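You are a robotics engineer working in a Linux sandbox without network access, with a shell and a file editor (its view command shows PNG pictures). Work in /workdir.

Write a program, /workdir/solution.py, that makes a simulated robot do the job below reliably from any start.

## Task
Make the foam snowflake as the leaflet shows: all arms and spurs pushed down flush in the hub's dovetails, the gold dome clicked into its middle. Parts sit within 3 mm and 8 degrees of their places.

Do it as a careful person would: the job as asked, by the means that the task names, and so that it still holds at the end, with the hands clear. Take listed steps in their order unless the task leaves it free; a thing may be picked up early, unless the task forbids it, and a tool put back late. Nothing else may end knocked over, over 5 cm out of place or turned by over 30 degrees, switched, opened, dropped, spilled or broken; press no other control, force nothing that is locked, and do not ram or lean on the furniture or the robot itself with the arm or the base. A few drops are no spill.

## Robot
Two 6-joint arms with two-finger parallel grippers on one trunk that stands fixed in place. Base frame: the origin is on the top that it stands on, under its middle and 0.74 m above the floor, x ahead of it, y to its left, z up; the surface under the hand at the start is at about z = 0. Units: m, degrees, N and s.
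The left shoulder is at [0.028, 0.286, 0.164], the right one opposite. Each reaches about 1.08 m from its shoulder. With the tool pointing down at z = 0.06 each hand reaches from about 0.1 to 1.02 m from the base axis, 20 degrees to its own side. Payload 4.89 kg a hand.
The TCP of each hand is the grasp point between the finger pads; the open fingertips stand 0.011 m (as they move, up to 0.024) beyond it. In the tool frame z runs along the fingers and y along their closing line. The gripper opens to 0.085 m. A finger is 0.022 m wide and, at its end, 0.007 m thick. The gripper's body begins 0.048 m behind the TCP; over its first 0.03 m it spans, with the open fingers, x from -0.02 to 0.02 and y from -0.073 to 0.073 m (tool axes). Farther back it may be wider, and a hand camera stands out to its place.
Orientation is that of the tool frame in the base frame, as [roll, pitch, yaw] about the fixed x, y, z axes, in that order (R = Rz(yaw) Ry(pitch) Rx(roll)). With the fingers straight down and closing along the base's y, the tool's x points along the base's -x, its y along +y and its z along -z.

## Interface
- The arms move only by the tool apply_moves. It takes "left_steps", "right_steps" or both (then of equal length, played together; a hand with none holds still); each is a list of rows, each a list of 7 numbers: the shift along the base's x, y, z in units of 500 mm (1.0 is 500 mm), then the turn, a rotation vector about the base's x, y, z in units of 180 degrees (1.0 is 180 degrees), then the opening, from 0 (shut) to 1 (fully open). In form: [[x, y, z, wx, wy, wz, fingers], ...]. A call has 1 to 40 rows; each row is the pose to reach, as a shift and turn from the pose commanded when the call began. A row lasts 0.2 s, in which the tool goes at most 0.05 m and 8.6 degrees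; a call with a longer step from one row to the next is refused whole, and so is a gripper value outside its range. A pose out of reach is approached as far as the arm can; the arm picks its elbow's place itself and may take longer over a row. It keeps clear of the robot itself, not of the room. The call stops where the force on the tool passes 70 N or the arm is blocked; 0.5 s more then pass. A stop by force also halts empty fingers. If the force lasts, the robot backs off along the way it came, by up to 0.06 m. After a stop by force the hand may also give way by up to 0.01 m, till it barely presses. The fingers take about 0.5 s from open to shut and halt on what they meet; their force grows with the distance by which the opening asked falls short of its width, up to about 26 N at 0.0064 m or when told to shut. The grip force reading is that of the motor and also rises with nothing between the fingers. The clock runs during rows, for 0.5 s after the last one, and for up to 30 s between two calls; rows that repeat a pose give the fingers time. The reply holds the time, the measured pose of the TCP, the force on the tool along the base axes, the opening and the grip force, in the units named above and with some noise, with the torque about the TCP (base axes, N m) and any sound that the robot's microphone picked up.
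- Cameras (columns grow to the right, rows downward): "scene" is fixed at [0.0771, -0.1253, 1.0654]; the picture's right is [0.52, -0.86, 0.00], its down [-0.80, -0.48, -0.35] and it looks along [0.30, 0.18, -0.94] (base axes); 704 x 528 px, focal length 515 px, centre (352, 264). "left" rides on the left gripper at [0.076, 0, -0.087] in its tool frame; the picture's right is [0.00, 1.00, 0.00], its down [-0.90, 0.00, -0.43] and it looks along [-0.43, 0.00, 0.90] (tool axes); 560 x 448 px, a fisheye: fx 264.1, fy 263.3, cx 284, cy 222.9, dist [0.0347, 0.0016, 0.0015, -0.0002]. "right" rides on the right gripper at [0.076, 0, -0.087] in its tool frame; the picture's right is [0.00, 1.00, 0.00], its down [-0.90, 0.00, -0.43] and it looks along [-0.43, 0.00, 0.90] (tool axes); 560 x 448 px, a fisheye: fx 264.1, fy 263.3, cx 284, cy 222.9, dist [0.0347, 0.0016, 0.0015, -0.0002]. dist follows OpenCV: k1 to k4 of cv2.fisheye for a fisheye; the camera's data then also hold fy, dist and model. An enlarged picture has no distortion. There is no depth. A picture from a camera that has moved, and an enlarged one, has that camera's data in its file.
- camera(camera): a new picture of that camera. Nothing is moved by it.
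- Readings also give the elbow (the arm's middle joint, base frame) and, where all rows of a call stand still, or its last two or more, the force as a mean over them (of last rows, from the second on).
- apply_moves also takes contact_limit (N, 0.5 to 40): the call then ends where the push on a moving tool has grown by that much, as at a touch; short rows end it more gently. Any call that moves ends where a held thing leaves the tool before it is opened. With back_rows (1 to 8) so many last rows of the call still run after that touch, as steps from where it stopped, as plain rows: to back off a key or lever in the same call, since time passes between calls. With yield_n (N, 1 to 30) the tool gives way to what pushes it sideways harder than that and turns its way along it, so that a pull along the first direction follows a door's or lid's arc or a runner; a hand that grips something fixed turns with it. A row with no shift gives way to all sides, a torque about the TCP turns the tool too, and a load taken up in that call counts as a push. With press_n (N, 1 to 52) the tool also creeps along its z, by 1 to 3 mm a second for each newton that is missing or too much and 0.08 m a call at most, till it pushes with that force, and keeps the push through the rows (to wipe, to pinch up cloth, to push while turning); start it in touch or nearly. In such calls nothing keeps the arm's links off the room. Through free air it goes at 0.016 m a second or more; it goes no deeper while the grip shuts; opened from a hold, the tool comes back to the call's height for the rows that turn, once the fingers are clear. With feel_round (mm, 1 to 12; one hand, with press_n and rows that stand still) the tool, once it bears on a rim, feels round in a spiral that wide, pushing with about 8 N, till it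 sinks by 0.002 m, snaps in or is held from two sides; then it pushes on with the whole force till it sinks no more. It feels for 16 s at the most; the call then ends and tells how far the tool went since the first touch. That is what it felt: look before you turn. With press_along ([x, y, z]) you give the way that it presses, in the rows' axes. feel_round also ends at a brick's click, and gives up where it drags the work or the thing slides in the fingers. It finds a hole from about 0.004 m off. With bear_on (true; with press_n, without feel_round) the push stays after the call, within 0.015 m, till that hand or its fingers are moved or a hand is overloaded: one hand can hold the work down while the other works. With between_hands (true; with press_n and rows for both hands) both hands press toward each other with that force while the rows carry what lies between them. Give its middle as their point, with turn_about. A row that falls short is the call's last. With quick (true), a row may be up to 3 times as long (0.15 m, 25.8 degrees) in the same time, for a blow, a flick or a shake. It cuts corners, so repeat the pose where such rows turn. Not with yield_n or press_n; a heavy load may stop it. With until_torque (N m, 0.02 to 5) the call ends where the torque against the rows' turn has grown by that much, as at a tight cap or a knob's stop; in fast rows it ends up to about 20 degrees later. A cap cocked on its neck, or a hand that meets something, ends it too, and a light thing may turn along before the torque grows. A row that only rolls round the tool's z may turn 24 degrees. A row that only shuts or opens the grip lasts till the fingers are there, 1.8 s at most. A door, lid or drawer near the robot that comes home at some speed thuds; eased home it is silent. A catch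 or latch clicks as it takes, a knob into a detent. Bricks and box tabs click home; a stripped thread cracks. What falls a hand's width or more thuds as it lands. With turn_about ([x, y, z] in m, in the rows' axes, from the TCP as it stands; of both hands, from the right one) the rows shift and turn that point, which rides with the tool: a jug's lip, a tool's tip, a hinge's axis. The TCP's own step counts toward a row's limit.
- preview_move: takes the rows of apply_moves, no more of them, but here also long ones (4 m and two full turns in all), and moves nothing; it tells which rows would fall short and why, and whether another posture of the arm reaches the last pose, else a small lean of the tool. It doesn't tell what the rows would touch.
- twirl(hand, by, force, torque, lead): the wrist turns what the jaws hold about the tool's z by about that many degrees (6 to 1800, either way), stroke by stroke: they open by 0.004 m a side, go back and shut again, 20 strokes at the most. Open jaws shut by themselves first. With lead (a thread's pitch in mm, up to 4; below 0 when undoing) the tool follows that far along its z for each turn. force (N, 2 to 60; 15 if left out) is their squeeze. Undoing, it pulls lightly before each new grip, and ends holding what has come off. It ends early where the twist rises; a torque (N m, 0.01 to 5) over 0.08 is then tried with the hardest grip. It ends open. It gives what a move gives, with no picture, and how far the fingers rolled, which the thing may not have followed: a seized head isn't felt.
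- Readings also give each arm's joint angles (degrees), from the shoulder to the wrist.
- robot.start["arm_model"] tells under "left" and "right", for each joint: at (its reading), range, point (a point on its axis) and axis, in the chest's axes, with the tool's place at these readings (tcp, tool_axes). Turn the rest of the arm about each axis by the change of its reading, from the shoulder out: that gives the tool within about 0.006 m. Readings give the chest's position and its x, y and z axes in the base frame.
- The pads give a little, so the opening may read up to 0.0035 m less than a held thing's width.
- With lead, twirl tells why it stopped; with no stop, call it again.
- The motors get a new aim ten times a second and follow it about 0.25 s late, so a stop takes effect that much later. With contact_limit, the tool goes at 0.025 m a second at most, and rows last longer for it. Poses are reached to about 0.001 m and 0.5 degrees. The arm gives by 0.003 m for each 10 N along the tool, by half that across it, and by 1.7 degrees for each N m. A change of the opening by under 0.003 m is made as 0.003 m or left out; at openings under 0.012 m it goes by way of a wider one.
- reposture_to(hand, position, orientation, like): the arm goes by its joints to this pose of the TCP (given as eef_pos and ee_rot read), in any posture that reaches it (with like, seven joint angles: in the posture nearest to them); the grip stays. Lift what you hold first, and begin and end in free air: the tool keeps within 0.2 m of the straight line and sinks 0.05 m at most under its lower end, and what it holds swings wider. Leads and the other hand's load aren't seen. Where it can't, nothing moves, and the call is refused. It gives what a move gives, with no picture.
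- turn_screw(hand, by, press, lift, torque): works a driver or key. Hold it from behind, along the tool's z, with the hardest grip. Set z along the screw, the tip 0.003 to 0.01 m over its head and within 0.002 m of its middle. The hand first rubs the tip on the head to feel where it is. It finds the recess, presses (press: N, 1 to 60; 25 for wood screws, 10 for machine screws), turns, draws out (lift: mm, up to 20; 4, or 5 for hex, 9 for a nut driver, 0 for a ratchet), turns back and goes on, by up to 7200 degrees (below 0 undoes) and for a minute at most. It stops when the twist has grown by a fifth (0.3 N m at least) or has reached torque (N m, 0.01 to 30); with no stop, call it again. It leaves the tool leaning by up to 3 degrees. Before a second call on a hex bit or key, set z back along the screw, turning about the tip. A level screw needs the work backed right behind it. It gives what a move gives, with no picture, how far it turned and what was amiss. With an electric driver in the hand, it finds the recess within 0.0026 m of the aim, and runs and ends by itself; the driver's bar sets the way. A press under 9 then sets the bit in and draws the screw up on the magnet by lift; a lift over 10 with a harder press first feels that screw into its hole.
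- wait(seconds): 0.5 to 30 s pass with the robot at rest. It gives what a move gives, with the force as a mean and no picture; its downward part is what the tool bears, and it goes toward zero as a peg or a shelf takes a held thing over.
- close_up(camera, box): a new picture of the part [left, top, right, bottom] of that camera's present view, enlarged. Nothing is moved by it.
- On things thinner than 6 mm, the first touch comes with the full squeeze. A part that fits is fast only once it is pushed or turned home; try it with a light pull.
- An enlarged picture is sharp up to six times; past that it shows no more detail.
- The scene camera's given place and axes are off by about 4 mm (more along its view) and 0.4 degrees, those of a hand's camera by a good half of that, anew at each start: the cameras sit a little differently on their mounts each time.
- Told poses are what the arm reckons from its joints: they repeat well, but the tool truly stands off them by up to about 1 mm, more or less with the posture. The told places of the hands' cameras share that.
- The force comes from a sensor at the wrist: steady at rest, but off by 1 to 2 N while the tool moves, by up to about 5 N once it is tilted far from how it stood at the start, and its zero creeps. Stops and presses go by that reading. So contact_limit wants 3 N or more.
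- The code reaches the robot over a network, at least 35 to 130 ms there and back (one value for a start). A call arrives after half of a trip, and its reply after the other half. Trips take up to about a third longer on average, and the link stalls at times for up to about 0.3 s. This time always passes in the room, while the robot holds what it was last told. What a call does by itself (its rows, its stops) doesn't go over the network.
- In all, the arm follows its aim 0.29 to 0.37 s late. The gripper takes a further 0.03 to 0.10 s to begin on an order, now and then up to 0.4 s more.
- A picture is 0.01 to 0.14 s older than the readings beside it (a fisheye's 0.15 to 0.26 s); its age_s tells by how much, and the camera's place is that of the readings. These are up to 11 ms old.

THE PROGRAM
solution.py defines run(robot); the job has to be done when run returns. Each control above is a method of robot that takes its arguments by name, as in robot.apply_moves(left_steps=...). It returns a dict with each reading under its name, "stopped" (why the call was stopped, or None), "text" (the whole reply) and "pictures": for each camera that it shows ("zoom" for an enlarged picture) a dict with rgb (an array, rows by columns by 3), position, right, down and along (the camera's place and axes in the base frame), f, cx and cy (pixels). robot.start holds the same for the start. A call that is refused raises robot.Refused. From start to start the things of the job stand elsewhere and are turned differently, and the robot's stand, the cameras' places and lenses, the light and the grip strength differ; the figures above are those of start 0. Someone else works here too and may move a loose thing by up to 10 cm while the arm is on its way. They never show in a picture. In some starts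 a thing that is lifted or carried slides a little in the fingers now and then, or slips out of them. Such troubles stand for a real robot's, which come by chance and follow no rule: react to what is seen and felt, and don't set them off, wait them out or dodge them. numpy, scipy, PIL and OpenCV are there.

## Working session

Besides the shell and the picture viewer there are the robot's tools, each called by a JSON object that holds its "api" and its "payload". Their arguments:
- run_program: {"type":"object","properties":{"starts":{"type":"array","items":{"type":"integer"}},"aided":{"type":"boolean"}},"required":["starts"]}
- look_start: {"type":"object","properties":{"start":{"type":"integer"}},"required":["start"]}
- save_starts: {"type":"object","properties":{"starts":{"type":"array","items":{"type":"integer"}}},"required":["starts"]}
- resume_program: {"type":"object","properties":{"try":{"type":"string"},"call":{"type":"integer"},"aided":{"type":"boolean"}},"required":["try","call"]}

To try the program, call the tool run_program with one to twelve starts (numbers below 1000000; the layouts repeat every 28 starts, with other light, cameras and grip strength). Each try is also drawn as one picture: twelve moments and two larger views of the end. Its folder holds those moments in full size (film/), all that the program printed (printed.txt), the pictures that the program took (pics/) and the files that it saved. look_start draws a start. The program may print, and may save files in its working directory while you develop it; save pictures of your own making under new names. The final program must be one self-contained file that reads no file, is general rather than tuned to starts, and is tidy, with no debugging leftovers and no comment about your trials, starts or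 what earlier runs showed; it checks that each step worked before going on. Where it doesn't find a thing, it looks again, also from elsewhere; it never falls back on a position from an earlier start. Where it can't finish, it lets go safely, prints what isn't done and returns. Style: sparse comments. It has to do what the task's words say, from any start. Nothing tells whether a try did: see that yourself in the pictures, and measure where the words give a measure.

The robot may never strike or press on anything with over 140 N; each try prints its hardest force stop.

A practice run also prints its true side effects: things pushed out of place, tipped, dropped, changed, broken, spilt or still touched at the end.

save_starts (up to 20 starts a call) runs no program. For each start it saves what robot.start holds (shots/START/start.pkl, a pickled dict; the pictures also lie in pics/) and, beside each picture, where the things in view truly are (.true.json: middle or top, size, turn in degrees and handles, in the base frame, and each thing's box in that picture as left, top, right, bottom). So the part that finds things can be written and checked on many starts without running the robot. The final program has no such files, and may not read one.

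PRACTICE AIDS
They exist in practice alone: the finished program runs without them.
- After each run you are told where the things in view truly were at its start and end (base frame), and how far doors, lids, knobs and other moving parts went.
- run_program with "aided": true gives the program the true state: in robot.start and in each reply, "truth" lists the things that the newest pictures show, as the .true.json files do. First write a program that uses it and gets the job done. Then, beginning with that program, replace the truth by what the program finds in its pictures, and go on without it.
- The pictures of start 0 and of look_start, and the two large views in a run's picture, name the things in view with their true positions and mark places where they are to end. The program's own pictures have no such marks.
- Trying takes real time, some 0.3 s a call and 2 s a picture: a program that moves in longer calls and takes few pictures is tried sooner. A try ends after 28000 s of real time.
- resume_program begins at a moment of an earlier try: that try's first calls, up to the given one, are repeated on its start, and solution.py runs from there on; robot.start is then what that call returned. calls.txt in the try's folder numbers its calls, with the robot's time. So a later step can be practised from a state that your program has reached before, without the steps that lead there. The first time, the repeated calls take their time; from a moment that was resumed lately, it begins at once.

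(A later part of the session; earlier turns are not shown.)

```bash
cd /workdir; cat src/c_hand.py src/d_world.py src/e_plan.py
```

```text
# ---------------------------------------------------------------- the arms

class Setback(Exception):
    """A step did not work out, and the scene has to be looked at again."""


def fingertip(opening):
    """How far the fingertips stand beyond the TCP."""
    return (np.sqrt(57.15 ** 2 - (opening / MM / 2 - 5.5) ** 2) - 32.56) * MM


@functools.lru_cache(maxsize=None)
def finger_boxes(opening_mm):
    tip, face = fingertip(opening_mm * MM) / MM, opening_mm / 2
    return [Box((-width, side * face, tip - start), (width, side * (face + thickness), tip - end), spacing)
            for side in (-1, 1)
            for width, thickness, start, end, spacing in
            ((11, 7, 0, 37, 4), (7.5, 13, 7, 37, 4), (11, 19, 32, 48, 8), (14, 33, 46, 75, 11))]


PALM = Box((-20, -73, -56), (20, 73, -100))
HOUSING = [Box((-20, -73, -48), (20, 73, -100)), Box((-40, -40, -90), (40, 40, -185)), Box((-58, -25, -86), (103, 25, -135))]
HOUSING_POINTS = np.concatenate([box.hull for box in HOUSING])


@functools.lru_cache(maxsize=None)
def finger_points(opening_mm):
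    return np.concatenate([box.hull for box in finger_boxes(opening_mm)])


class Hand:
    """One arm with its gripper and camera."""
    SHOULDER_HEIGHT, UPPER_ARM, FOREARM = 0.164, 0.425, 0.392
    WRIST_OFFSET, WRIST_LENGTH, TOOL_LENGTH = 0.134, 0.1, 0.242
    ROLL_LIMIT = np.radians(164)

    def __init__(self, robot, name, readings):
        self.robot, self.name, self.readings = robot, name, readings
        self.side = 1 if name == "left" else -1
        self.base = np.array([0.06, 0.42 * self.side, 0])
        self.aim = self.at
        self.opening = FULL_OPENING
        self.mount = np.eye(4)
        self.calibrated = False
        self.load = None
        self.depth_errors = dict.fromkeys(SHAPES, 0.0)
        self.heard = ""
        self.wide = self.wide_from = None

    @property
    def at(self):
        rot = Rotation.from_euler("xyz", self.readings[self.name + "_ee_rot"], degrees=True)
        return pose(rot.as_matrix(), self.readings[self.name + "_eef_pos"])

    @property
    def gap(self):
        return self.readings[self.name + "_finger_gap"]

    @property
    def force(self):
        return np.array(self.readings[self.name + "_wrist_force"])

    def wrist_axes(self, wrist, along):
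        """The axis of the arm's pitch joints, and that of the wrist's middle joint."""
        x, y, _ = wrist - self.base
        swing = np.arctan2(y, x) + self.side * np.arcsin(min(self.WRIST_OFFSET / np.hypot(x, y), 1))
        across = np.array([-np.sin(swing), np.cos(swing), 0])
        return across, unit(np.cross(along, across))

    def posture(self, at):
        """A tool pose as the wrist's bearing and reach, the TCP's height, the tool's lean in x and y, and its roll."""
        out, along = at[:3, 0], at[:3, 2]
        wrist = at[:3, 3] - self.TOOL_LENGTH * along
        back = -self.wrist_axes(wrist, along)[1]
        x, y, _ = wrist - self.base
        return np.array([np.arctan2(y, x), np.hypot(x, y), at[2, 3], along[0], along[1],
                         np.arctan2(np.cross(back, out) @ along, back @ out)])

    def tool_pose(self, posture):
        bearing, reach, height, lean_x, lean_y, roll = posture
        along = np.array([lean_x, lean_y, -np.sqrt(1 - lean_x ** 2 - lean_y ** 2)])
        wrist = self.base + reach * np.array([np.cos(bearing), np.sin(bearing), 0])
        back = -self.wrist_axes(wrist, along)[1]
        out = back * np.cos(roll) + np.cross(along, back) * np.sin(roll)
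        return pose(np.column_stack([out, np.cross(along, out), along]), [*(wrist + self.TOOL_LENGTH * along)[:2], height])

    def wrist_points(self, at):
        wrist = at[:3, 3] - self.TOOL_LENGTH * at[:3, 2]
        across, ahead = self.wrist_axes(wrist, at[:3, 2])
        knee = wrist - self.WRIST_LENGTH * ahead
        return np.array([wrist, wrist + 0.03 * ahead, knee, knee + self.side * self.WRIST_OFFSET * across])

    def self_room(self, at, opening):
        """How far the wrist and the gripper keep from this arm's base, shoulder and upper arm."""
        wrist, _, knee, forearm_end = self.wrist_points(at)
        out = unit(forearm_end - knee)
        top = self.base + [0, 0, self.SHOULDER_HEIGHT]
        shoulder = top - self.WRIST_OFFSET * out
        span = np.linalg.norm(knee - shoulder)
        cos = np.clip((self.UPPER_ARM ** 2 + span ** 2 - self.FOREARM ** 2) / (2 * span * self.UPPER_ARM), -1, 1)
        upper_arm = cos * (knee - shoulder) + np.sqrt(1 - cos ** 2) * np.cross(knee - shoulder, self.side * out)
        capsules = [(top - [0, 0, 0.1], top + [0, 0, 0.02], 0.06), (shoulder - 0.024 * out, top, 0.06),
                    (shoulder, shoulder + self.UPPER_ARM * unit(upper_arm), 0.052)]
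        thick = np.r_[np.linspace(forearm_end + 0.013 * out, knee - 0.1 * (wrist - knee), 6),
                      np.linspace(knee, wrist, 4), apply(at, np.linspace([0, 0, -0.26], [0, 0, -0.095], 6))]
        thin = apply(at, np.r_[finger_points(round(opening / MM))[::3], [[0.083, 0, -0.095]]])
        return min(min(from_segment(thick, a, b).min() - 0.04, from_segment(thin, a, b).min()) - radius
                   for a, b, radius in capsules)

    def reaches(self, at, opening=30 * MM, margin=48 * MM):
        if at[2, 2] > -0.5:
            return False
        _, reach, _, _, _, roll = self.posture(at)
        from_other = np.linalg.norm((at[:3, 3] - self.base * [1, -1, 1])[:2])
        return (0.17 < reach < 0.85 and from_other > 0.3 and abs(roll) < self.ROLL_LIMIT
                and (reach > 0.42 or self.self_room(at, opening) > margin))

    def sweep(self, start, goal):
        """Poses from start to goal that keep away from the arm's base and from the end of its roll."""
        a, b = self.posture(start), self.posture(goal)
        count = max(gap_between(start, goal)[0] / 0.04, (np.linalg.norm((b - a)[3:]) + abs(b[0] - a[0])) / 0.14)
        return [self.tool_pose(p) for p in np.linspace(a, b, int(count) + 2)[1:-1]] + [goal]

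    def offsets(self, path):
        """The poses as shifts and turns from the commanded one, in the units of the robot's rows."""
        here, spin, rows = self.aim, np.zeros(3), []
        for at in path:
            short = Rotation.from_matrix(at[:3, :3] @ here[:3, :3].T).as_rotvec() / np.pi
            spin = min(short, short - 2 * unit(short), key=lambda v: np.linalg.norm(v - spin))
            rows.append(np.r_[(at[:3, 3] - here[:3, 3]) / 0.5, spin])
        return rows

    def steps(self, rows):
        return {self.name + "_steps": [[*map(float, row), float(self.opening / FULL_OPENING)] for row in rows]}

    def can_follow(self, path):
        path = path[::-1][::len(path) // 40 + 1][::-1]
        try:
            reply = self.robot.preview_move(**self.steps(self.offsets(path)))
        except self.robot.Refused as why:
            log("preview refused", why)  #D
            return False
        if "every row is in reach" not in reply["text"]: log("preview", self.name, reply["text"][:400])  #D
        return "every row is in reach" in reply["text"]

    def follow(self, path, opening=None, step=48 * MM, rest=1, limit=None):
        """Goes through the poses, until the push has grown by `limit`. Returns why it was stopped, or None."""
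        if opening is not None:
            self.opening = opening
        rows = [np.zeros(6)]
        for end in self.offsets(path):
            change = end - rows[-1]
            count = max(np.linalg.norm(change[:3]) * 0.5 / step, np.linalg.norm(change[3:]) * 180 / 8.4)
            rows += list(np.linspace(rows[-1], end, int(count) + 2)[1:])
        rows = rows[1:] + rows[-1:] * rest
        if len(rows) > 40 or max(np.linalg.norm(row[3:]) for row in rows) > 0.95:
            if len(path) == 1:
                path = [self.aim @ twist(untwist(inv(self.aim) @ path[0]) / 2), path[0]]
            half = len(path) // 2
            return self.follow(path[:half], None, step, 0, limit) or self.follow(path[half:], None, step, rest, limit)
        reply = self.robot.apply_moves(**self.steps(rows), **({"contact_limit": limit} if limit else {}))
        self.readings.update(reply)
        self.aim = self.at if reply["stopped"] or gap_between(self.at, path[-1])[0] > 8 * MM else path[-1]
        self.heard += " ".join(line for line in reply["text"].splitlines() if line.startswith("heard"))
        logmove(self, path[-1], reply)  #D
        return reply["stopped"]

    def go(self, path, opening=None, rest=1):
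        """A move through free air, after which the commanded pose lies within half a motor step of the measured one."""
        stopped = self.follow(path, opening, rest=rest)
        at, half_step = self.at, spread(0.55, 0.5)
        lag = np.r_[self.aim[:3, 3] - at[:3, 3], untwist(self.aim @ inv(at))[3:]]
        lag = twist(np.clip(lag, -half_step, half_step))
        self.aim = pose(lag[:3, :3] @ at[:3, :3], at[:3, 3] + lag[:3, 3])
        distance, angle = gap_between(at, path[-1])
        if stopped or distance > 15 * MM or angle > 5:
            raise Setback(stopped or "the arm fell short")

    def grip(self, opening):
        self.follow([self.aim], opening, rest=3)

    def view(self, pic):
        boxes = [*finger_boxes(max(round(self.gap / MM) - 2, 0)), PALM]
        keep(self, pic)  #D
        return View(pic, self.mount, [(box, self.at) for box in boxes])

    def picture(self):
        self.wide, self.wide_from = self.robot.camera(camera=self.name)["pictures"][self.name], self.at
        return self.view(self.wide)

    def close_up(self, points):
        """An enlarged picture that shows these points."""
        if self.wide is None:
            self.picture()
        wide = View(self.wide, self.mount)
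        uv = wide.project(apply(self.wide_from @ inv(self.at), points))
        lo = np.clip(uv.min(0) - 8, 0, wide.size - 40)
        hi = np.clip(uv.max(0) + 8, lo + 40, wide.size)
        return self.view(self.robot.close_up(camera=self.name, box=[int(v) for v in (*lo, *hi)])["pictures"]["zoom"])


# ---------------------------------------------------------------- what is where

FLIP = turn("y", 180)
DOME_SLOT = 12
SLOTS = {"spur": range(0, 12, 2), "arm": range(1, 12, 2), "dome": [DOME_SLOT]}

# The kit's fixed parts, from the point of the table under the hub.
TABLE = Box((-900, -1500, -50), (1500, 1500, 0), 1000)
KIT_BOARD = Box((-158, -410, 0), (362, 410, 12), 100)
DOME_HOLDER = Box((112, -222, 12), (156, -178, 22), 10)
LEAFLET, LEAFLET_AT = Box((0, -212, 0), (20, 212, 330)), shift(0.161, 0, BOARD) @ turn("y", 36)
WALL = Box((400, -1500, 0), (900, 1500, 1000), 1000)


def kind_of(slot):
    return next(kind for kind, slots in SLOTS.items() if slot in slots)


def in_hub(slot):
    """A seated part's pose in the hub's frame."""
    return shift(z=THICK / 2) if slot == DOME_SLOT else turn("z", 30 * slot) @ shift(HUB_RIM + 0.6 * MM)


@dataclass(eq=False)
class Part:
    kind: str
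    at: np.ndarray
    moves: int = 0

    @property
    def shape(self):
        return SHAPES[self.kind]

    @property
    def middle(self):
        return apply(self.at, self.shape.middle)

    @property
    def on_side(self):
        return self.kind != "dome" and abs(self.at[2, 1]) > abs(self.at[2, 2])


class World:
    def __init__(self):
        self.kit = self.hub = None
        self.seated = set()
        self.loose = []

    def seat(self, slot):
        return self.hub @ in_hub(slot)

    def free_slots(self, kind):
        return [slot for slot in SLOTS[kind] if slot not in self.seated]

    def next_kind(self):
        return next((kind for kind in SLOTS if self.free_slots(kind)), None)

    def leaflet(self):
        return [] if self.kit is None else [(LEAFLET, self.kit @ LEAFLET_AT)]

    def fixtures(self):
        kit = [] if self.kit is None else [(box, self.kit) for box in (KIT_BOARD, DOME_HOLDER, WALL)]
        return [(TABLE, np.eye(4)), *kit, *self.leaflet()]

    def placed(self, without=None):
        return [(SHAPES[kind_of(slot)], self.seat(slot)) for slot in self.seated if slot != without]

    def things(self, without=None):
        """The hub and all parts, apart from one loose part."""
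        hub = [] if self.hub is None else [(SHAPES["hub"], self.hub)]
        return hub + self.placed() + [(part.shape, part.at) for part in self.loose if part is not without]

    def near(self, point, radius, without=None):
        return [(shape, at) for shape, at in self.things(without) if np.linalg.norm(at[:3, 3] - point) < radius + 0.09]

    def room(self, hand, at, opening, without=None):
        """The least room round the hand at this pose, less what its bulkier parts should keep."""
        obstacles = self.fixtures() + self.near(at[:3, 3], 0.2, without)
        fingers = apply(at, finger_points(round(opening / MM)))
        return min(distances(fingers, obstacles).min(),
                   distances(fingers, self.leaflet() or obstacles).min() - 3 * MM,
                   distances(apply(at, HOUSING_POINTS), obstacles).min() - 7 * MM,
                   distances(hand.wrist_points(at), self.fixtures()).min() - 85 * MM)

    def over_board(self, pts, margin):
        local = apply(inv(self.kit), pts)[:, :2]
        return ((local > KIT_BOARD.lo[:2] + margin) & (local < KIT_BOARD.hi[:2] - margin)).all(1)

    def height_over_ground(self, shape, at):
        pts = apply(at, shape.hull)
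        return (pts[:, 2] - BOARD * self.over_board(pts, 7 * MM)).min()

    def settled(self, kind, at, eye):
        """A seen pose, put face up and, if it lies level, moved along the line of sight onto the ground."""
        if kind != "dome" and (at[2, 1] if abs(at[2, 1]) > abs(at[2, 2]) else at[2, 2]) < 0:
            at = at @ turn("x", 180)
        part = Part(kind, at)
        flat = level(*part.middle, heading(at)) @ turn("x", 90 * part.on_side) @ shift(*-part.shape.middle)
        ground = BOARD * self.over_board([part.middle], -3 * MM)[0]
        height, sight = apply(flat, part.shape.hull)[:, 2].min() - ground, part.middle - eye
        if gap_between(flat, at)[1] < (8 if part.on_side else 3) and abs(height) < (14 if kind == "dome" else 11) * MM:
            return shift(*(-sight * height / sight[2])) @ flat
        return at


# ---------------------------------------------------------------- planning

HOVER, LOOK_OPENING = 60 * MM, 45 * MM
TRAVEL_HEIGHTS = (0.095, 0.14, 0.2, 0.27, 0.34)
WIDTH = {"spur": 16 * MM, "arm": 17.7 * MM, "dome": 43 * MM}
SPUR_LENGTH = 54 * MM
RELEASE = 8 * MM


@dataclass
class Grasp:
    tool: np.ndarray  # in the part's frame, once the fingers are shut
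    width: float
    opening: float
    roll: float = 0  # about the part's length, when it is put down
    skew: np.ndarray = field(default_factory=lambda: np.eye(4))  # how the fingers turn the part as they shut

    def on(self, part):
        return part.at @ self.skew @ self.tool


@dataclass
class Plan:
    hand: Hand
    part: Part
    grasp: Grasp
    goal: np.ndarray
    slot: int = None


def lifted(tool):
    return shift(z=15 * MM) @ backed(tool, 35 * MM)


def pinch(frame, width, slack, roll=0):
    """A grasp that comes down the frame's z, closes along its y, and has the fingertips at its origin."""
    return Grasp(frame @ shift(z=fingertip(width - 4 * MM)) @ FLIP, width, width + slack * MM, roll)


def leaning_pinch(x, z, yaw, pitch, askew, width, slack, base=np.eye(4), roll=0):
    """Like pinch, leaning so that the pads' lower corner stays at the height z."""
    z += 11 * abs(np.sin(np.radians(pitch))) + (width / MM / 2 + slack / 2 + 7) * abs(np.sin(np.radians(askew))) / 2
    return pinch(base @ shift(x * MM, 0, z * MM) @ turn("ZYX", (yaw, pitch, askew)), width, slack, roll)


def bite(grasp, sides):
    """How far both pads reach past the part, given as points on each of its two sides."""
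    x, _, z = np.moveaxis(apply(inv(grasp.tool), sides), -1, 0)
    return np.where(np.abs(x) < 10.5 * MM, fingertip(grasp.width - 4 * MM) - z, -1).max(1).min()


@functools.lru_cache(maxsize=None)
def fitting_grasps(kind):
    """Grasps from which the camera sees the part's tail or peg go in."""
    if kind == "dome":
        return [leaning_pinch(0, 3, yaw, 0, 0, WIDTH[kind], slack) for slack in (18, 9) for yaw in range(0, 360, 15)]
    places = {"spur": (18, 22), "arm": (20, 22)}[kind]
    return [leaning_pinch(x, z, 0, 0, 0, WIDTH[kind], slack) for z in (-7, -3) for slack in (14, 9) for x in places]


# End-to-end grasps of a spur on its side, which lay it flat as the hand leans over.
TURNING_GRASPS = [pinch(shift(13 * MM) @ turn("XZY", (-90, 90 * way, 25)) @ shift(-5 * MM, 0, -3.8 * MM),
                        SPUR_LENGTH, 14, roll if way < 0 else 180 - roll)
                  for roll in (10, 22) for way in (-1, 1)]


@functools.lru_cache(maxsize=None)
def ranked_grasps(kind, on_side):
    """All grasps that can take a part elsewhere, each with a measure of its risk."""
    places = {"spur": (18, 10, 24), "arm": (20, 10, 0), "dome": [0]}[kind]
    yaws = range(0, 360, 30) if kind == "dome" else (0, 180)
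    width, top, low, base, roll = WIDTH[kind], THICK / 2, -7, np.eye(4), 0
    if kind == "dome":
        top, low = Dome.SKIRT + 5 * MM, 3
    if on_side:
        width, top, low, base, roll = THICK, WIDTH[kind] / 2, -5, turn("x", -90), 90 if kind == "spur" else 55
    rims = [[[x * (kind != "dome"), side * width / 2, top] for x in np.arange(-16, 17) * MM] for side in (-1, 1)]
    styles = [(0, up, slack, -2 * slack) for up in (0, 4) for slack in (14, 9)]
    styles += [(skew, 0, 12 + abs(skew) / 2, 1.5 * abs(skew) - 20) for skew in (-30, -15, 15, 30) if kind != "dome"]
    pitches, ranked = range(-48, 49, 12), []
    for x, yaw, pitch, askew in itertools.product(places, yaws, pitches, range(-24, 25, 8)):
        for skew, up, slack, risk in styles:
            grasp = leaning_pinch(x, low + up, yaw, pitch, askew, width, slack, base, roll)
            pivot = base @ shift(x * MM)
            grasp.skew = pivot @ turn("z", skew) @ inv(pivot)
            depth = bite(grasp, apply(pivot, rims))
            risk += 10 * places.index(x) + 4 * up + abs(pitch) + (8 if skew else 4) * abs(askew)
            if depth > (4.5 * MM if skew else 0):
                ranked.append((risk + 60 * (depth < 4.5 * MM), grasp))
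    if kind == "spur":
        for yaw, pitch, aside in itertools.product((-90, 90), pitches, (0, -6, 6)):
            grasp = leaning_pinch(13, low - on_side, yaw, pitch, 0, SPUR_LENGTH, 14, base @ shift(y=aside * MM), roll)
            if bite(grasp, [[[40 * MM, 0, 0]], [[-14 * MM, 0, 0]]]) > 1.5 * MM:
                ranked.append((abs(pitch) + 3 * abs(aside), grasp))
    return ranked


def moving_grasps(part):
    ranked = sorted(ranked_grasps(part.kind, part.on_side), key=lambda item: item[0] - tilt(item[1].on(part)) / 2)
    return (TURNING_GRASPS if part.on_side and part.kind == "spur" else []) + [grasp for _, grasp in ranked]


class Planner:
    def __init__(self, world, hands):
        self.world, self.hands = world, hands
        self.failed = []  # tool poses in which the fingers got no hold

    def hands_for(self, point):
        return sorted(self.hands, key=lambda hand: np.linalg.norm(point - hand.base))

    def can_take(self, hand, part, grasp, margin=1.5 * MM):
        tool = grasp.on(part)
        if any(np.less(gap_between(tool, other), (6 * MM, 10)).all() for other in self.failed):
            return False
        return (all(hand.reaches(at, max(grasp.opening, LOOK_OPENING)) for at in (tool, backed(tool, HOVER), lifted(tool)))
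                and self.world.room(hand, tool, grasp.width, part) > margin
                and all(self.world.room(hand, backed(tool, back), grasp.opening) > margin
                        for back in (0, 12 * MM, 25 * MM, HOVER)))

    def can_leave(self, hand, part, grasp, goal):
        tool = goal @ grasp.tool
        return (hand.reaches(tool, grasp.opening) and hand.reaches(lifted(tool), grasp.opening)
                and self.world.room(hand, tool, grasp.width + RELEASE, part) > 1.5 * MM)

    def lies_free(self, part):
        others = self.world.near(part.middle, 0.06, part)
        return not others or distances(apply(shift(z=12 * MM) @ part.at, part.shape.hull), others).min() > -2 * MM

    def in_the_way(self, slot, without=None):
        """The loose parts that lie where this slot's part, or the fingers that bring it, have to go."""
        kind = kind_of(slot)
        grasp = fitting_grasps(kind)[0]
        fingers = apply(grasp.tool, finger_points(round((grasp.width + RELEASE) / MM)))
        pts = apply(self.world.seat(slot), np.r_[SHAPES[kind].hull, fingers])
        return [part for part in self.world.loose
                if part is not without and distances(pts, [(part.shape, part.at)]).min() < 4 * MM]

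    def serves(self, hand, slot):
        return slot == DOME_SLOT or hand.reaches(self.world.seat(slot) @ shift(20 * MM) @ FLIP)

    def fittings(self, hand, part):
        """Ways for this hand to put the part straight into the hub."""
        grasps = (grasp for grasp in fitting_grasps(part.kind) if not part.on_side and self.can_take(hand, part, grasp))
        for grasp in itertools.islice(grasps, 3):
            start = hand.posture(grasp.on(part))[5]
            goals = [(slot, self.world.seat(slot) @ turn("z", yaw)) for slot in self.world.free_slots(part.kind)
                     for yaw in (range(0, 360, 30) if slot == DOME_SLOT else [0])]
            goals.sort(key=lambda goal: (sum(self.serves(h, goal[0]) for h in self.hands),
                                         abs(hand.posture(goal[1] @ grasp.tool)[5] - start)))
            for slot, goal in goals:
                if self.can_leave(hand, part, grasp, goal) and not self.in_the_way(slot, part):
                    yield Plan(hand, part, grasp, goal, slot)

    def is_handy(self, part):
        """Can some hand go on with a part that lies like this?"""
        slots = self.world.free_slots(part.kind)
        grasps = TURNING_GRASPS if part.on_side else fitting_grasps(part.kind)[:24 if part.kind == "dome" else 1]
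        return any(self.can_take(hand, part, grasp, 2 * MM) for grasp in grasps for hand in self.hands
                   if part.on_side or not slots or any(self.serves(hand, slot) for slot in slots))

    def free_places(self, hand, part, grasp, near):
        """Poses to put a part down in, on the board and outside the flake."""
        world = self.world
        spots = np.array(list(itertools.product(np.arange(-0.12, 0.2, 0.02), np.arange(-0.37, 0.38, 0.02), [0.022])))
        spots = apply(world.kit, spots)
        others = [*world.things(part), (DOME_HOLDER, world.kit), *world.leaflet()]
        edges = np.concatenate([apply(at, shape.hull[::3]) for shape, at in others])
        space = np.array([np.linalg.norm(edges - spot, axis=1).min() for spot in spots])
        space = np.minimum(space, np.linalg.norm(spots - world.hub[:3, 3], axis=1) - FLAKE_RADIUS)
        cost = np.linalg.norm(spots - near, axis=1) - 5 * np.minimum(space, 0.08)
        for spot in [spots[i] for i in np.argsort(cost) if space[i] > 30 * MM][:120]:
            for yaw in range(0, 360, 30):
                at = level(*spot, yaw) @ turn("x", grasp.roll) @ shift(*-part.shape.middle)
                tips = apply(at @ grasp.tool, finger_points(round(grasp.width / MM)))
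                at = shift(z=BOARD - min(apply(at, part.shape.hull)[:, 2].min(), tips[:, 2].min() - 2 * MM)) @ at
                pts = apply(at, part.shape.hull)
                if (world.over_board(pts, 5 * MM).all()
                        and np.linalg.norm(pts - world.hub[:3, 3], axis=1).min() > FLAKE_RADIUS + 5 * MM
                        and self.can_leave(hand, part, grasp, at) and distances(pts, others).min() > 12 * MM):
                    yield at

    def removals(self, part):
        """Ways to put a part where it can be taken properly."""
        grasps = moving_grasps(part)
        for hand in self.hands_for(part.middle):
            for grasp in itertools.islice((g for g in grasps if self.can_take(hand, part, g)), 60):
                places = self.free_places(hand, part, grasp, part.middle)
                handy = (at for at in places if self.is_handy(self.landing(part, grasp, at)))
                for at in itertools.islice(handy, 1):
                    yield Plan(hand, part, grasp, at)

    @staticmethod
    def landing(part, grasp, at):
        """The part as it will lie when let go in this pose."""
        if grasp.roll == 90 or part.kind == "dome":
            return Part(part.kind, at, part.moves + 1)
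        return Part(part.kind, level(*at[:2, 3], BOARD + THICK / 2, heading(at)), part.moves + 1)

    def plans(self, kind, active):
        """What could be done next, the best first."""
        world = self.world
        loose = [part for part in world.loose if self.lies_free(part)]
        blocking = [part for slot in world.free_slots(kind) for part in self.in_the_way(slot)]
        wanted = sorted((part for part in loose if part.kind == kind),
                        key=lambda part: (part not in blocking, self.hands_for(part.middle)[0] is not active,
                                          np.linalg.norm(part.middle - world.hub[:3, 3])))
        for choice in (0, 1):
            for part in wanted:
                yield from itertools.islice(self.fittings(self.hands_for(part.middle)[choice], part), 3)
        neighbours = [part for part in loose for other in world.loose
                      if other.kind == kind and np.linalg.norm(part.middle - other.middle) < 0.1]
        for part in sorted(dict.fromkeys(blocking + wanted + neighbours),
                           key=lambda part: part.moves + 2.5 * (part not in blocking + wanted)):
            if part in loose:
                yield from itertools.islice(self.removals(part), 25)

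    def route(self, hand, start, goal, opening, load=None):
        """The lowest way between two poses that is clear for the hand and for its load, a part with its pose in the hand."""
        part, held = load or (None, None)
        obstacles = self.world.fixtures() + self.world.things(part)

        def clear(at):
            return (self.world.room(hand, at, opening, part) > 8 * MM and hand.self_room(at, opening) > 45 * MM
                    and (not load or distances(apply(at @ held, part.shape.hull), obstacles).min() > 10 * MM))

        for height in TRAVEL_HEIGHTS:
            up, over = (backed(at, max(height - at[2, 3], 0) / max(-at[2, 2], 0.5)) for at in (start, goal))
            sweep = hand.sweep(up, over)
            if all(map(clear, sweep[:-1])):
                rise = [up, up] if up[2, 3] > start[2, 3] + 5 * MM else []
                return rise + sweep + ([over, goal] if over[2, 3] > goal[2, 3] else [])
        raise Setback("there is no free way for the hand")
```

```bash
cd /workdir; python dev/sum.py runs/023_start83 runs/023_start81; sed -n 125,200p runs/023_start83/log.txt | cut -c1-220
```

```text
023_start83 t 1255 Fmax 8 load 0.64/0.87 hub 0.76/0.89 again 0.73/0.95
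   lS10 lS6 * 
   !!line 163: the spur has not gone into the hub
   * rS0 lS8 lS6 lS> lS2 * {bottomed 2.8} rS>F * !natslip rS>F rS4 {DROP spur} !slip rS>F * rS>F {DROP spur} !slip * rS4 rA5 rA9 {DROP arm} !slip * rA9 rA11 lA3 * lA1 lA7 * rD12 * ~snap * * * * * * * * * * * * * *
023_start81 t 906 Fmax 4 load 0.62/0.86 hub 0.82/0.88 again 0.02/0.96
   lS8 lS8 {DROP spur} !slip lS0 rS4 lS10 lA> lS> lS2 lS> lS> 
   !!line 353: the arm fell short
   lS> lS6 {DROP spur} !slip lS6 lA11 lA1 rA5 rA9 lA>F 
   !!line 690: the arm is not where it was
   rA> rA3 lA> lA7 rD12 {DROP dome} !slip * ~snap
 104    hub [377.66  80.25  21.64] rpy [ 0.01 -0.22 -0.16] TRUE [377.  80.  22.] yaw -90 tilt 0 seen-true [ 0.66  0.25 -0.36] 0.88
 104    error [-0.02  0.04  0.19 -0.01 -0.21  0.02]
 108    mv l [414.5  15.9  52.8] err [ 0.17  0.2  -0.12 -0.1  -0.2   0.11] F [-0.4  0.1  0.1] gap 9.7 
 110    mv l [414.2  16.1  39.5] err [ 0.51 -0.01 -0.42 -0.1  -0.2   0.11] F [0.1 0.3 0.9] gap 9.7 
 110    pic 48 l (560, 560)
 110    load [-0.76 -0.1   0.85] rpy [ 0.   -1.5  -0.11] TRUE [412.  20.  22.] yaw -60 tilt 0 seen-true [-0.65  1.33  0.75] 0.85
 110    hub [377.52  80.04  21.82] rpy [ 0.03 -0.2  -0.16] TRUE [377.  80.  22.] yaw -90 tilt 0 seen-true [ 0.52  0.04 -0.18] 0.85
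 110    in [-0.8   0.18 -0.53] rpy [ 0.11 -1.73 -0.22]
 112    mv l [414.2  16.1  39.5] err [ 0.51 -0.01 -0.42 -0.1  -0.2   0.11] F [-0.1  0.3  0.3] gap 23.7 
 113    mv l [413.6  16.4  74.3] err [ 0.64 -0.26 -0.23 -0.1  -0.2   0.11] F [0.  0.1 0.1] gap 23.7 
 115    mv l [413.6  16.4  74.3] err [ 0.64 -0.26 -0.23 -0.1  -0.2   0.11] F [-0.2 -0.1  0. ] gap 49.6 
 115    pic 49 l (560, 560)
 115    hub [377.84  80.24  21.97] rpy [-0.05 -0.27 -0.16] TRUE [377.  80.  22.] yaw -90 tilt 0 seen-true [ 0.84  0.24 -0.03] 0.84
 115    seat 10 [-0.35  0.27  0.44] rpy [ 0.37  0.29 -0.05] TRUE [412.  20.  22.] yaw -60 tilt 0 seen-true [0.27 0.74 0.56] 0.81
 115 PLAN left spur [224.23 197.79  22.  ] rpy [   0.      0.   -171.89] slot 6 lean 0 roll 0 w 16 skew 0 
 120    mv l [218.9 196.6  99.6] err [-0.44  0.43 -0.01 -0.2   0.2   0.11] F [-0.1 -0.1  0.4] gap 44.8 
 120    pic 50 l (560, 560)
 120    again spur [ 0.52  0.21 -0.22] rpy [ 0.07 -0.01  0.03] TRUE [223. 197.  22.] yaw -172 tilt 0 seen-true [ 0.74  0.5  -0.21] 0.98
 122    mv l [218.4 197.3  69.7] err [-0.41 -0.55 -0.11 -0.2   0.2   0.15] F [-0.1  0.5  0.3] gap 29.5 
 124    mv l [219.1 197.   39.4] err [ 0.24 -0.16  0.19 -0.2   0.1   0.15] F [0.2 0.2 0.3] gap 29.5 
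 125    mv l [219.  197.   39.6] err [ 0.14 -0.17 -0.01 -0.2   0.1   0.15] F [0.2 0.2 1.1] gap 9.7 
 127    mv l [218.7 196.9  89.4] err [-0.17 -0.12  0.19 -0.2   0.1   0.15] F [0.  0.1 0.2] gap 9.7 
 129    mv l [303.4  80.6  89.5] err [-0.2  -0.09 -0.25  0.15 -0.07  0.04] F [ 0.  -0.4  0.5] gap 9.7 
 130    mv l [303.6  80.5  73.2] err [-0.08 -0.01  0.05  0.05 -0.07  0.04] F [0.1 0.1 0.4] gap 9.7 
 130    pic 51 l (560, 560)
 130    load [-0.83  0.19  0.8 ] rpy [ 0.26  5.27 -0.7 ] TRUE [309.  80.  57.] yaw 179 tilt 8 seen-true [ 0.37  0.45 -1.8 ] 0.88
 130    hub [377.56  80.18  21.77] rpy [-0.05  0.23 -0.17] TRUE [377.  80.  22.] yaw -90 tilt 0 seen-true [ 0.56  0.18 -0.23] 0.89
 132    mv l [304.5  80.2  64.5] err [-0.76  0.11 -0.47 -0.05 -0.11  0.25] F [ 0.  -0.2  0.4] gap 9.7 
 132    pic 52 l (560, 560)
 132    load [-1.16 -0.14  2.26] rpy [0.16 1.5  0.03] TRUE [308.  80.  48.] yaw 180 tilt 2 seen-true [ 0.98  0.38 -1.01] 0.90
 132    hub [377.58  80.16  21.94] rpy [-0.08  0.15 -0.17] TRUE [377.  80.  22.] yaw -90 tilt 0 seen-true [ 0.58  0.16 -0.06] 0.87
 132    error [ 0.39 -0.13  0.07  0.13  1.43  0.02]
 135    mv l [305.6  80.1  56.1] err [-0.45  0.02 -1.27  0.    0.02  0.24] F [-0.5  0.3  3.2] gap 9.7 
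 136    mv l [306.1  79.5  54.3] err [ -1.35   0.52 -13.05  -0.1    0.12   0.24] F [-1.2  0.5  4.8] gap 9.7 stopped in row 4 (left hand): the force on the tool changed by as much as was asked; the c
 136    pic 53 l (560, 560)
 136    load [-0.46  0.06  1.54] rpy [-0.02  0.12  0.32] TRUE [309.  79.  37.] yaw -180 tilt 1 seen-true [ 0.23  0.57 -0.85] 0.97
 136    hub [377.85  79.97  17.75] rpy [-0.14 -0.01 -0.04] TRUE [377.  80.  20.] yaw -90 tilt 0 seen-true [ 0.85 -0.03 -2.25] 0.76
 136    in [ 0.4   0.51 17.19] rpy [ 0.04  0.07 -0.04]
 136 SETBACK the spur has not gone into the hub
 138    mv l [309.1  80.3  83.6] err [-0.49 -0.94  1.25  0.1  -0.2   0.  ] F [-0.1 -0.1 -0.4] gap 9.7 
 142    mv l [361.5 -30.9  93.7] err [ 0.36 -0.56  1.3   0.04 -0.36 -0.22] F [-0.1  0.3  0. ] gap 9.7 
 146    mv l [ 394.4 -149.    90. ] err [ 0.71  0.5   1.06  0.29 -0.32 -0.19] F [-0.1  0.2  0.4] gap 9.7 
 149    mv l [ 398.6 -149.    42.9] err [ 0.39  0.74 -1.57  0.31 -0.32 -0.09] F [ 0.8 -0.2  1.5] gap 9.7 stopped in row 14 (left hand): the force on the tool changed by as much as was asked; the 
 151    mv l [ 398.6 -149.    42.9] err [0. 0. 0. 0. 0. 0.] F [ 0.2 -0.1  0.6] gap 23.7 
 152    mv l [ 394.3 -148.3   77.2] err [-0.04  0.25  0.43  0.    0.    0.  ] F [ 0.1  0.1 -0.3] gap 23.7 
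 154    mv l [ 394.3 -148.3   77.2] err [-0.04  0.25  0.43  0.    0.    0.  ] F [ 0.4 -0.1 -0.5] gap 49.6 
 157    mv l [427.7  80.1 249.9] err [ 0.15  0.13  0.1  -0.   -0.1  -0.3 ] F [-0.4  0.   0. ] gap 85.3 
 157    pic 54 l (448, 560)
 157    pic 55 l (560, 560)
 157    hub [378.39  80.99  22.64] rpy [ 0.35 -0.18 -0.1 ] TRUE [377.  80.  22.] yaw -90 tilt 0 seen-true [1.39 0.99 0.64] 0.89
 157    seat 0 [-0.12 -0.18 -0.46] rpy [ 0.23 -0.25  0.26]  0.33
 157    seat 1 [-0.64 -0.1  -1.34] rpy [ 0.12 -1.15  0.01]  0.09
 157    seat 2 [-0.18  0.36 -0.63] rpy [-0.52 -0.34 -0.17]  0.16
 157    seat 3 [-0.21  0.33 -0.19] rpy [-0.53 -0.54 -0.29]  0.05
 157    seat 4 [-0.13  0.28 -0.17] rpy [-0.41 -0.25 -0.33]  0.12
 157    seat 5 [-0.51  0.14  0.02] rpy [-0.12 -0.84 -0.23]  0.11
 157    seat 6 [-0.15  0.08 -0.03] rpy [-0.13 -0.13 -0.23]  0.32
 157    seat 7 [-0.12  0.13  0.22] rpy [-0.07 -0.33  0.16]  0.09
 157    seat 8 [ 0.09 -0.3   0.03] rpy [0.42 0.04 0.28]  0.12
 157    seat 9 [-0.02 -0.37  0.41] rpy [ 0.54 -0.73  0.6 ]  0.08
 157    pic 56 l (560, 560)
 157    seat 10 [-0.72 -0.18  1.04] rpy [ 0.1   0.86 -0.27] TRUE [412.  20.  22.] yaw -60 tilt 0 seen-true [0.26 1.58 1.22] 0.82
 157    seat 11 [-0.11 -0.18 -0.37] rpy [ 0.25 -0.33  0.09]  0.06
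 157    seat 12 [-0.  0.  0.] rpy [-0. -0.  0.]  0.00
 160    mv l [289.5 160.4 239.6] err [ 0.5   0.22  0.4  -0.   -0.1  -0.2 ] F [ 0.1 -0.1  0.4] gap 0.0 
 160    pic 57 l (448, 560)
 160    pic 58 l (560, 560)
 160 identify spur [ 393.7  -148.75   28.  ] 0.92 [ 394.82 -148.16   22.  ] rpy [0.   0.   0.16]TRUE [ 395. -150.   22.] yaw 0 tilt 0 seen-true [-0.18  1.84  0.  ]
 160    pic 59 l (560, 560)
 160 identify spur [465.66 269.42  28.  ] 0.92 [473.88 265.4   22.  ] rpy [  0.     0.   -30.07]TRUE [472. 266.  22.] yaw -30 tilt 0 seen-true [ 1.88 -0.6   0.  ]
 160    pic 60 l (560, 560)
 160 identify spur [181.78 349.84  28.  ] 0.85 [179.74 354.5   10.  ] rpy [  0.    0.  176.4]TRUE [178. 354.  10.] yaw 177 tilt 0 seen-true [1.74 0.5  0.  ]
 160    pic 61 l (560, 560)
 160    pic 62 l (560, 560)
 160 identify arm [ 185.81 -131.98   28.  ] 0.15 [ 215.04 -132.09   31.42] rpy [   4.4    1.4 -104.7]TRUE [ 181. -141.   10.] yaw -60 tilt 0 seen-true [34.04  8.91 21.42]
 160    pic 63 l (560, 560)
```

```bash
cd /workdir; grep -n "hub \[" runs/023_start83/log.txt | awk '{print $1,$2}' | wc -l; grep -n " hub \[" runs/023_start83/log.txt | sed -E 's/^([0-9]+): *([0-9]+).*rpy (\[[^]]*\]) TRUE (\[[^]]*\]) yaw (-?[0-9]+).*/\1 \2 \4 \5/' | awk '{k=$3" "$4" "$5" "$6; if(k!=p) print; p=k}'; grep -n "snap" runs/023_start83/log.txt | cut -c1-200; wc -l runs/023_start83/log.txt
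```

```text
113
9 11 [377.  80.  22.] -90
161 136 [377.  80.  20.] -90
174 157 [377.  80.  22.] -90
579 516 [377.  80.  22.] -93
991: 885    mv r [376.5  80.2  77.6] err [ -0.13   0.29 -13.33   0.     0.1   -0.5 ] F [-0.3 -0.1  2.7] gap 0.0 stopped in row 23 (right hand): the force on the tool changed by as much as was asked; t
1605 runs/023_start83/log.txt
```

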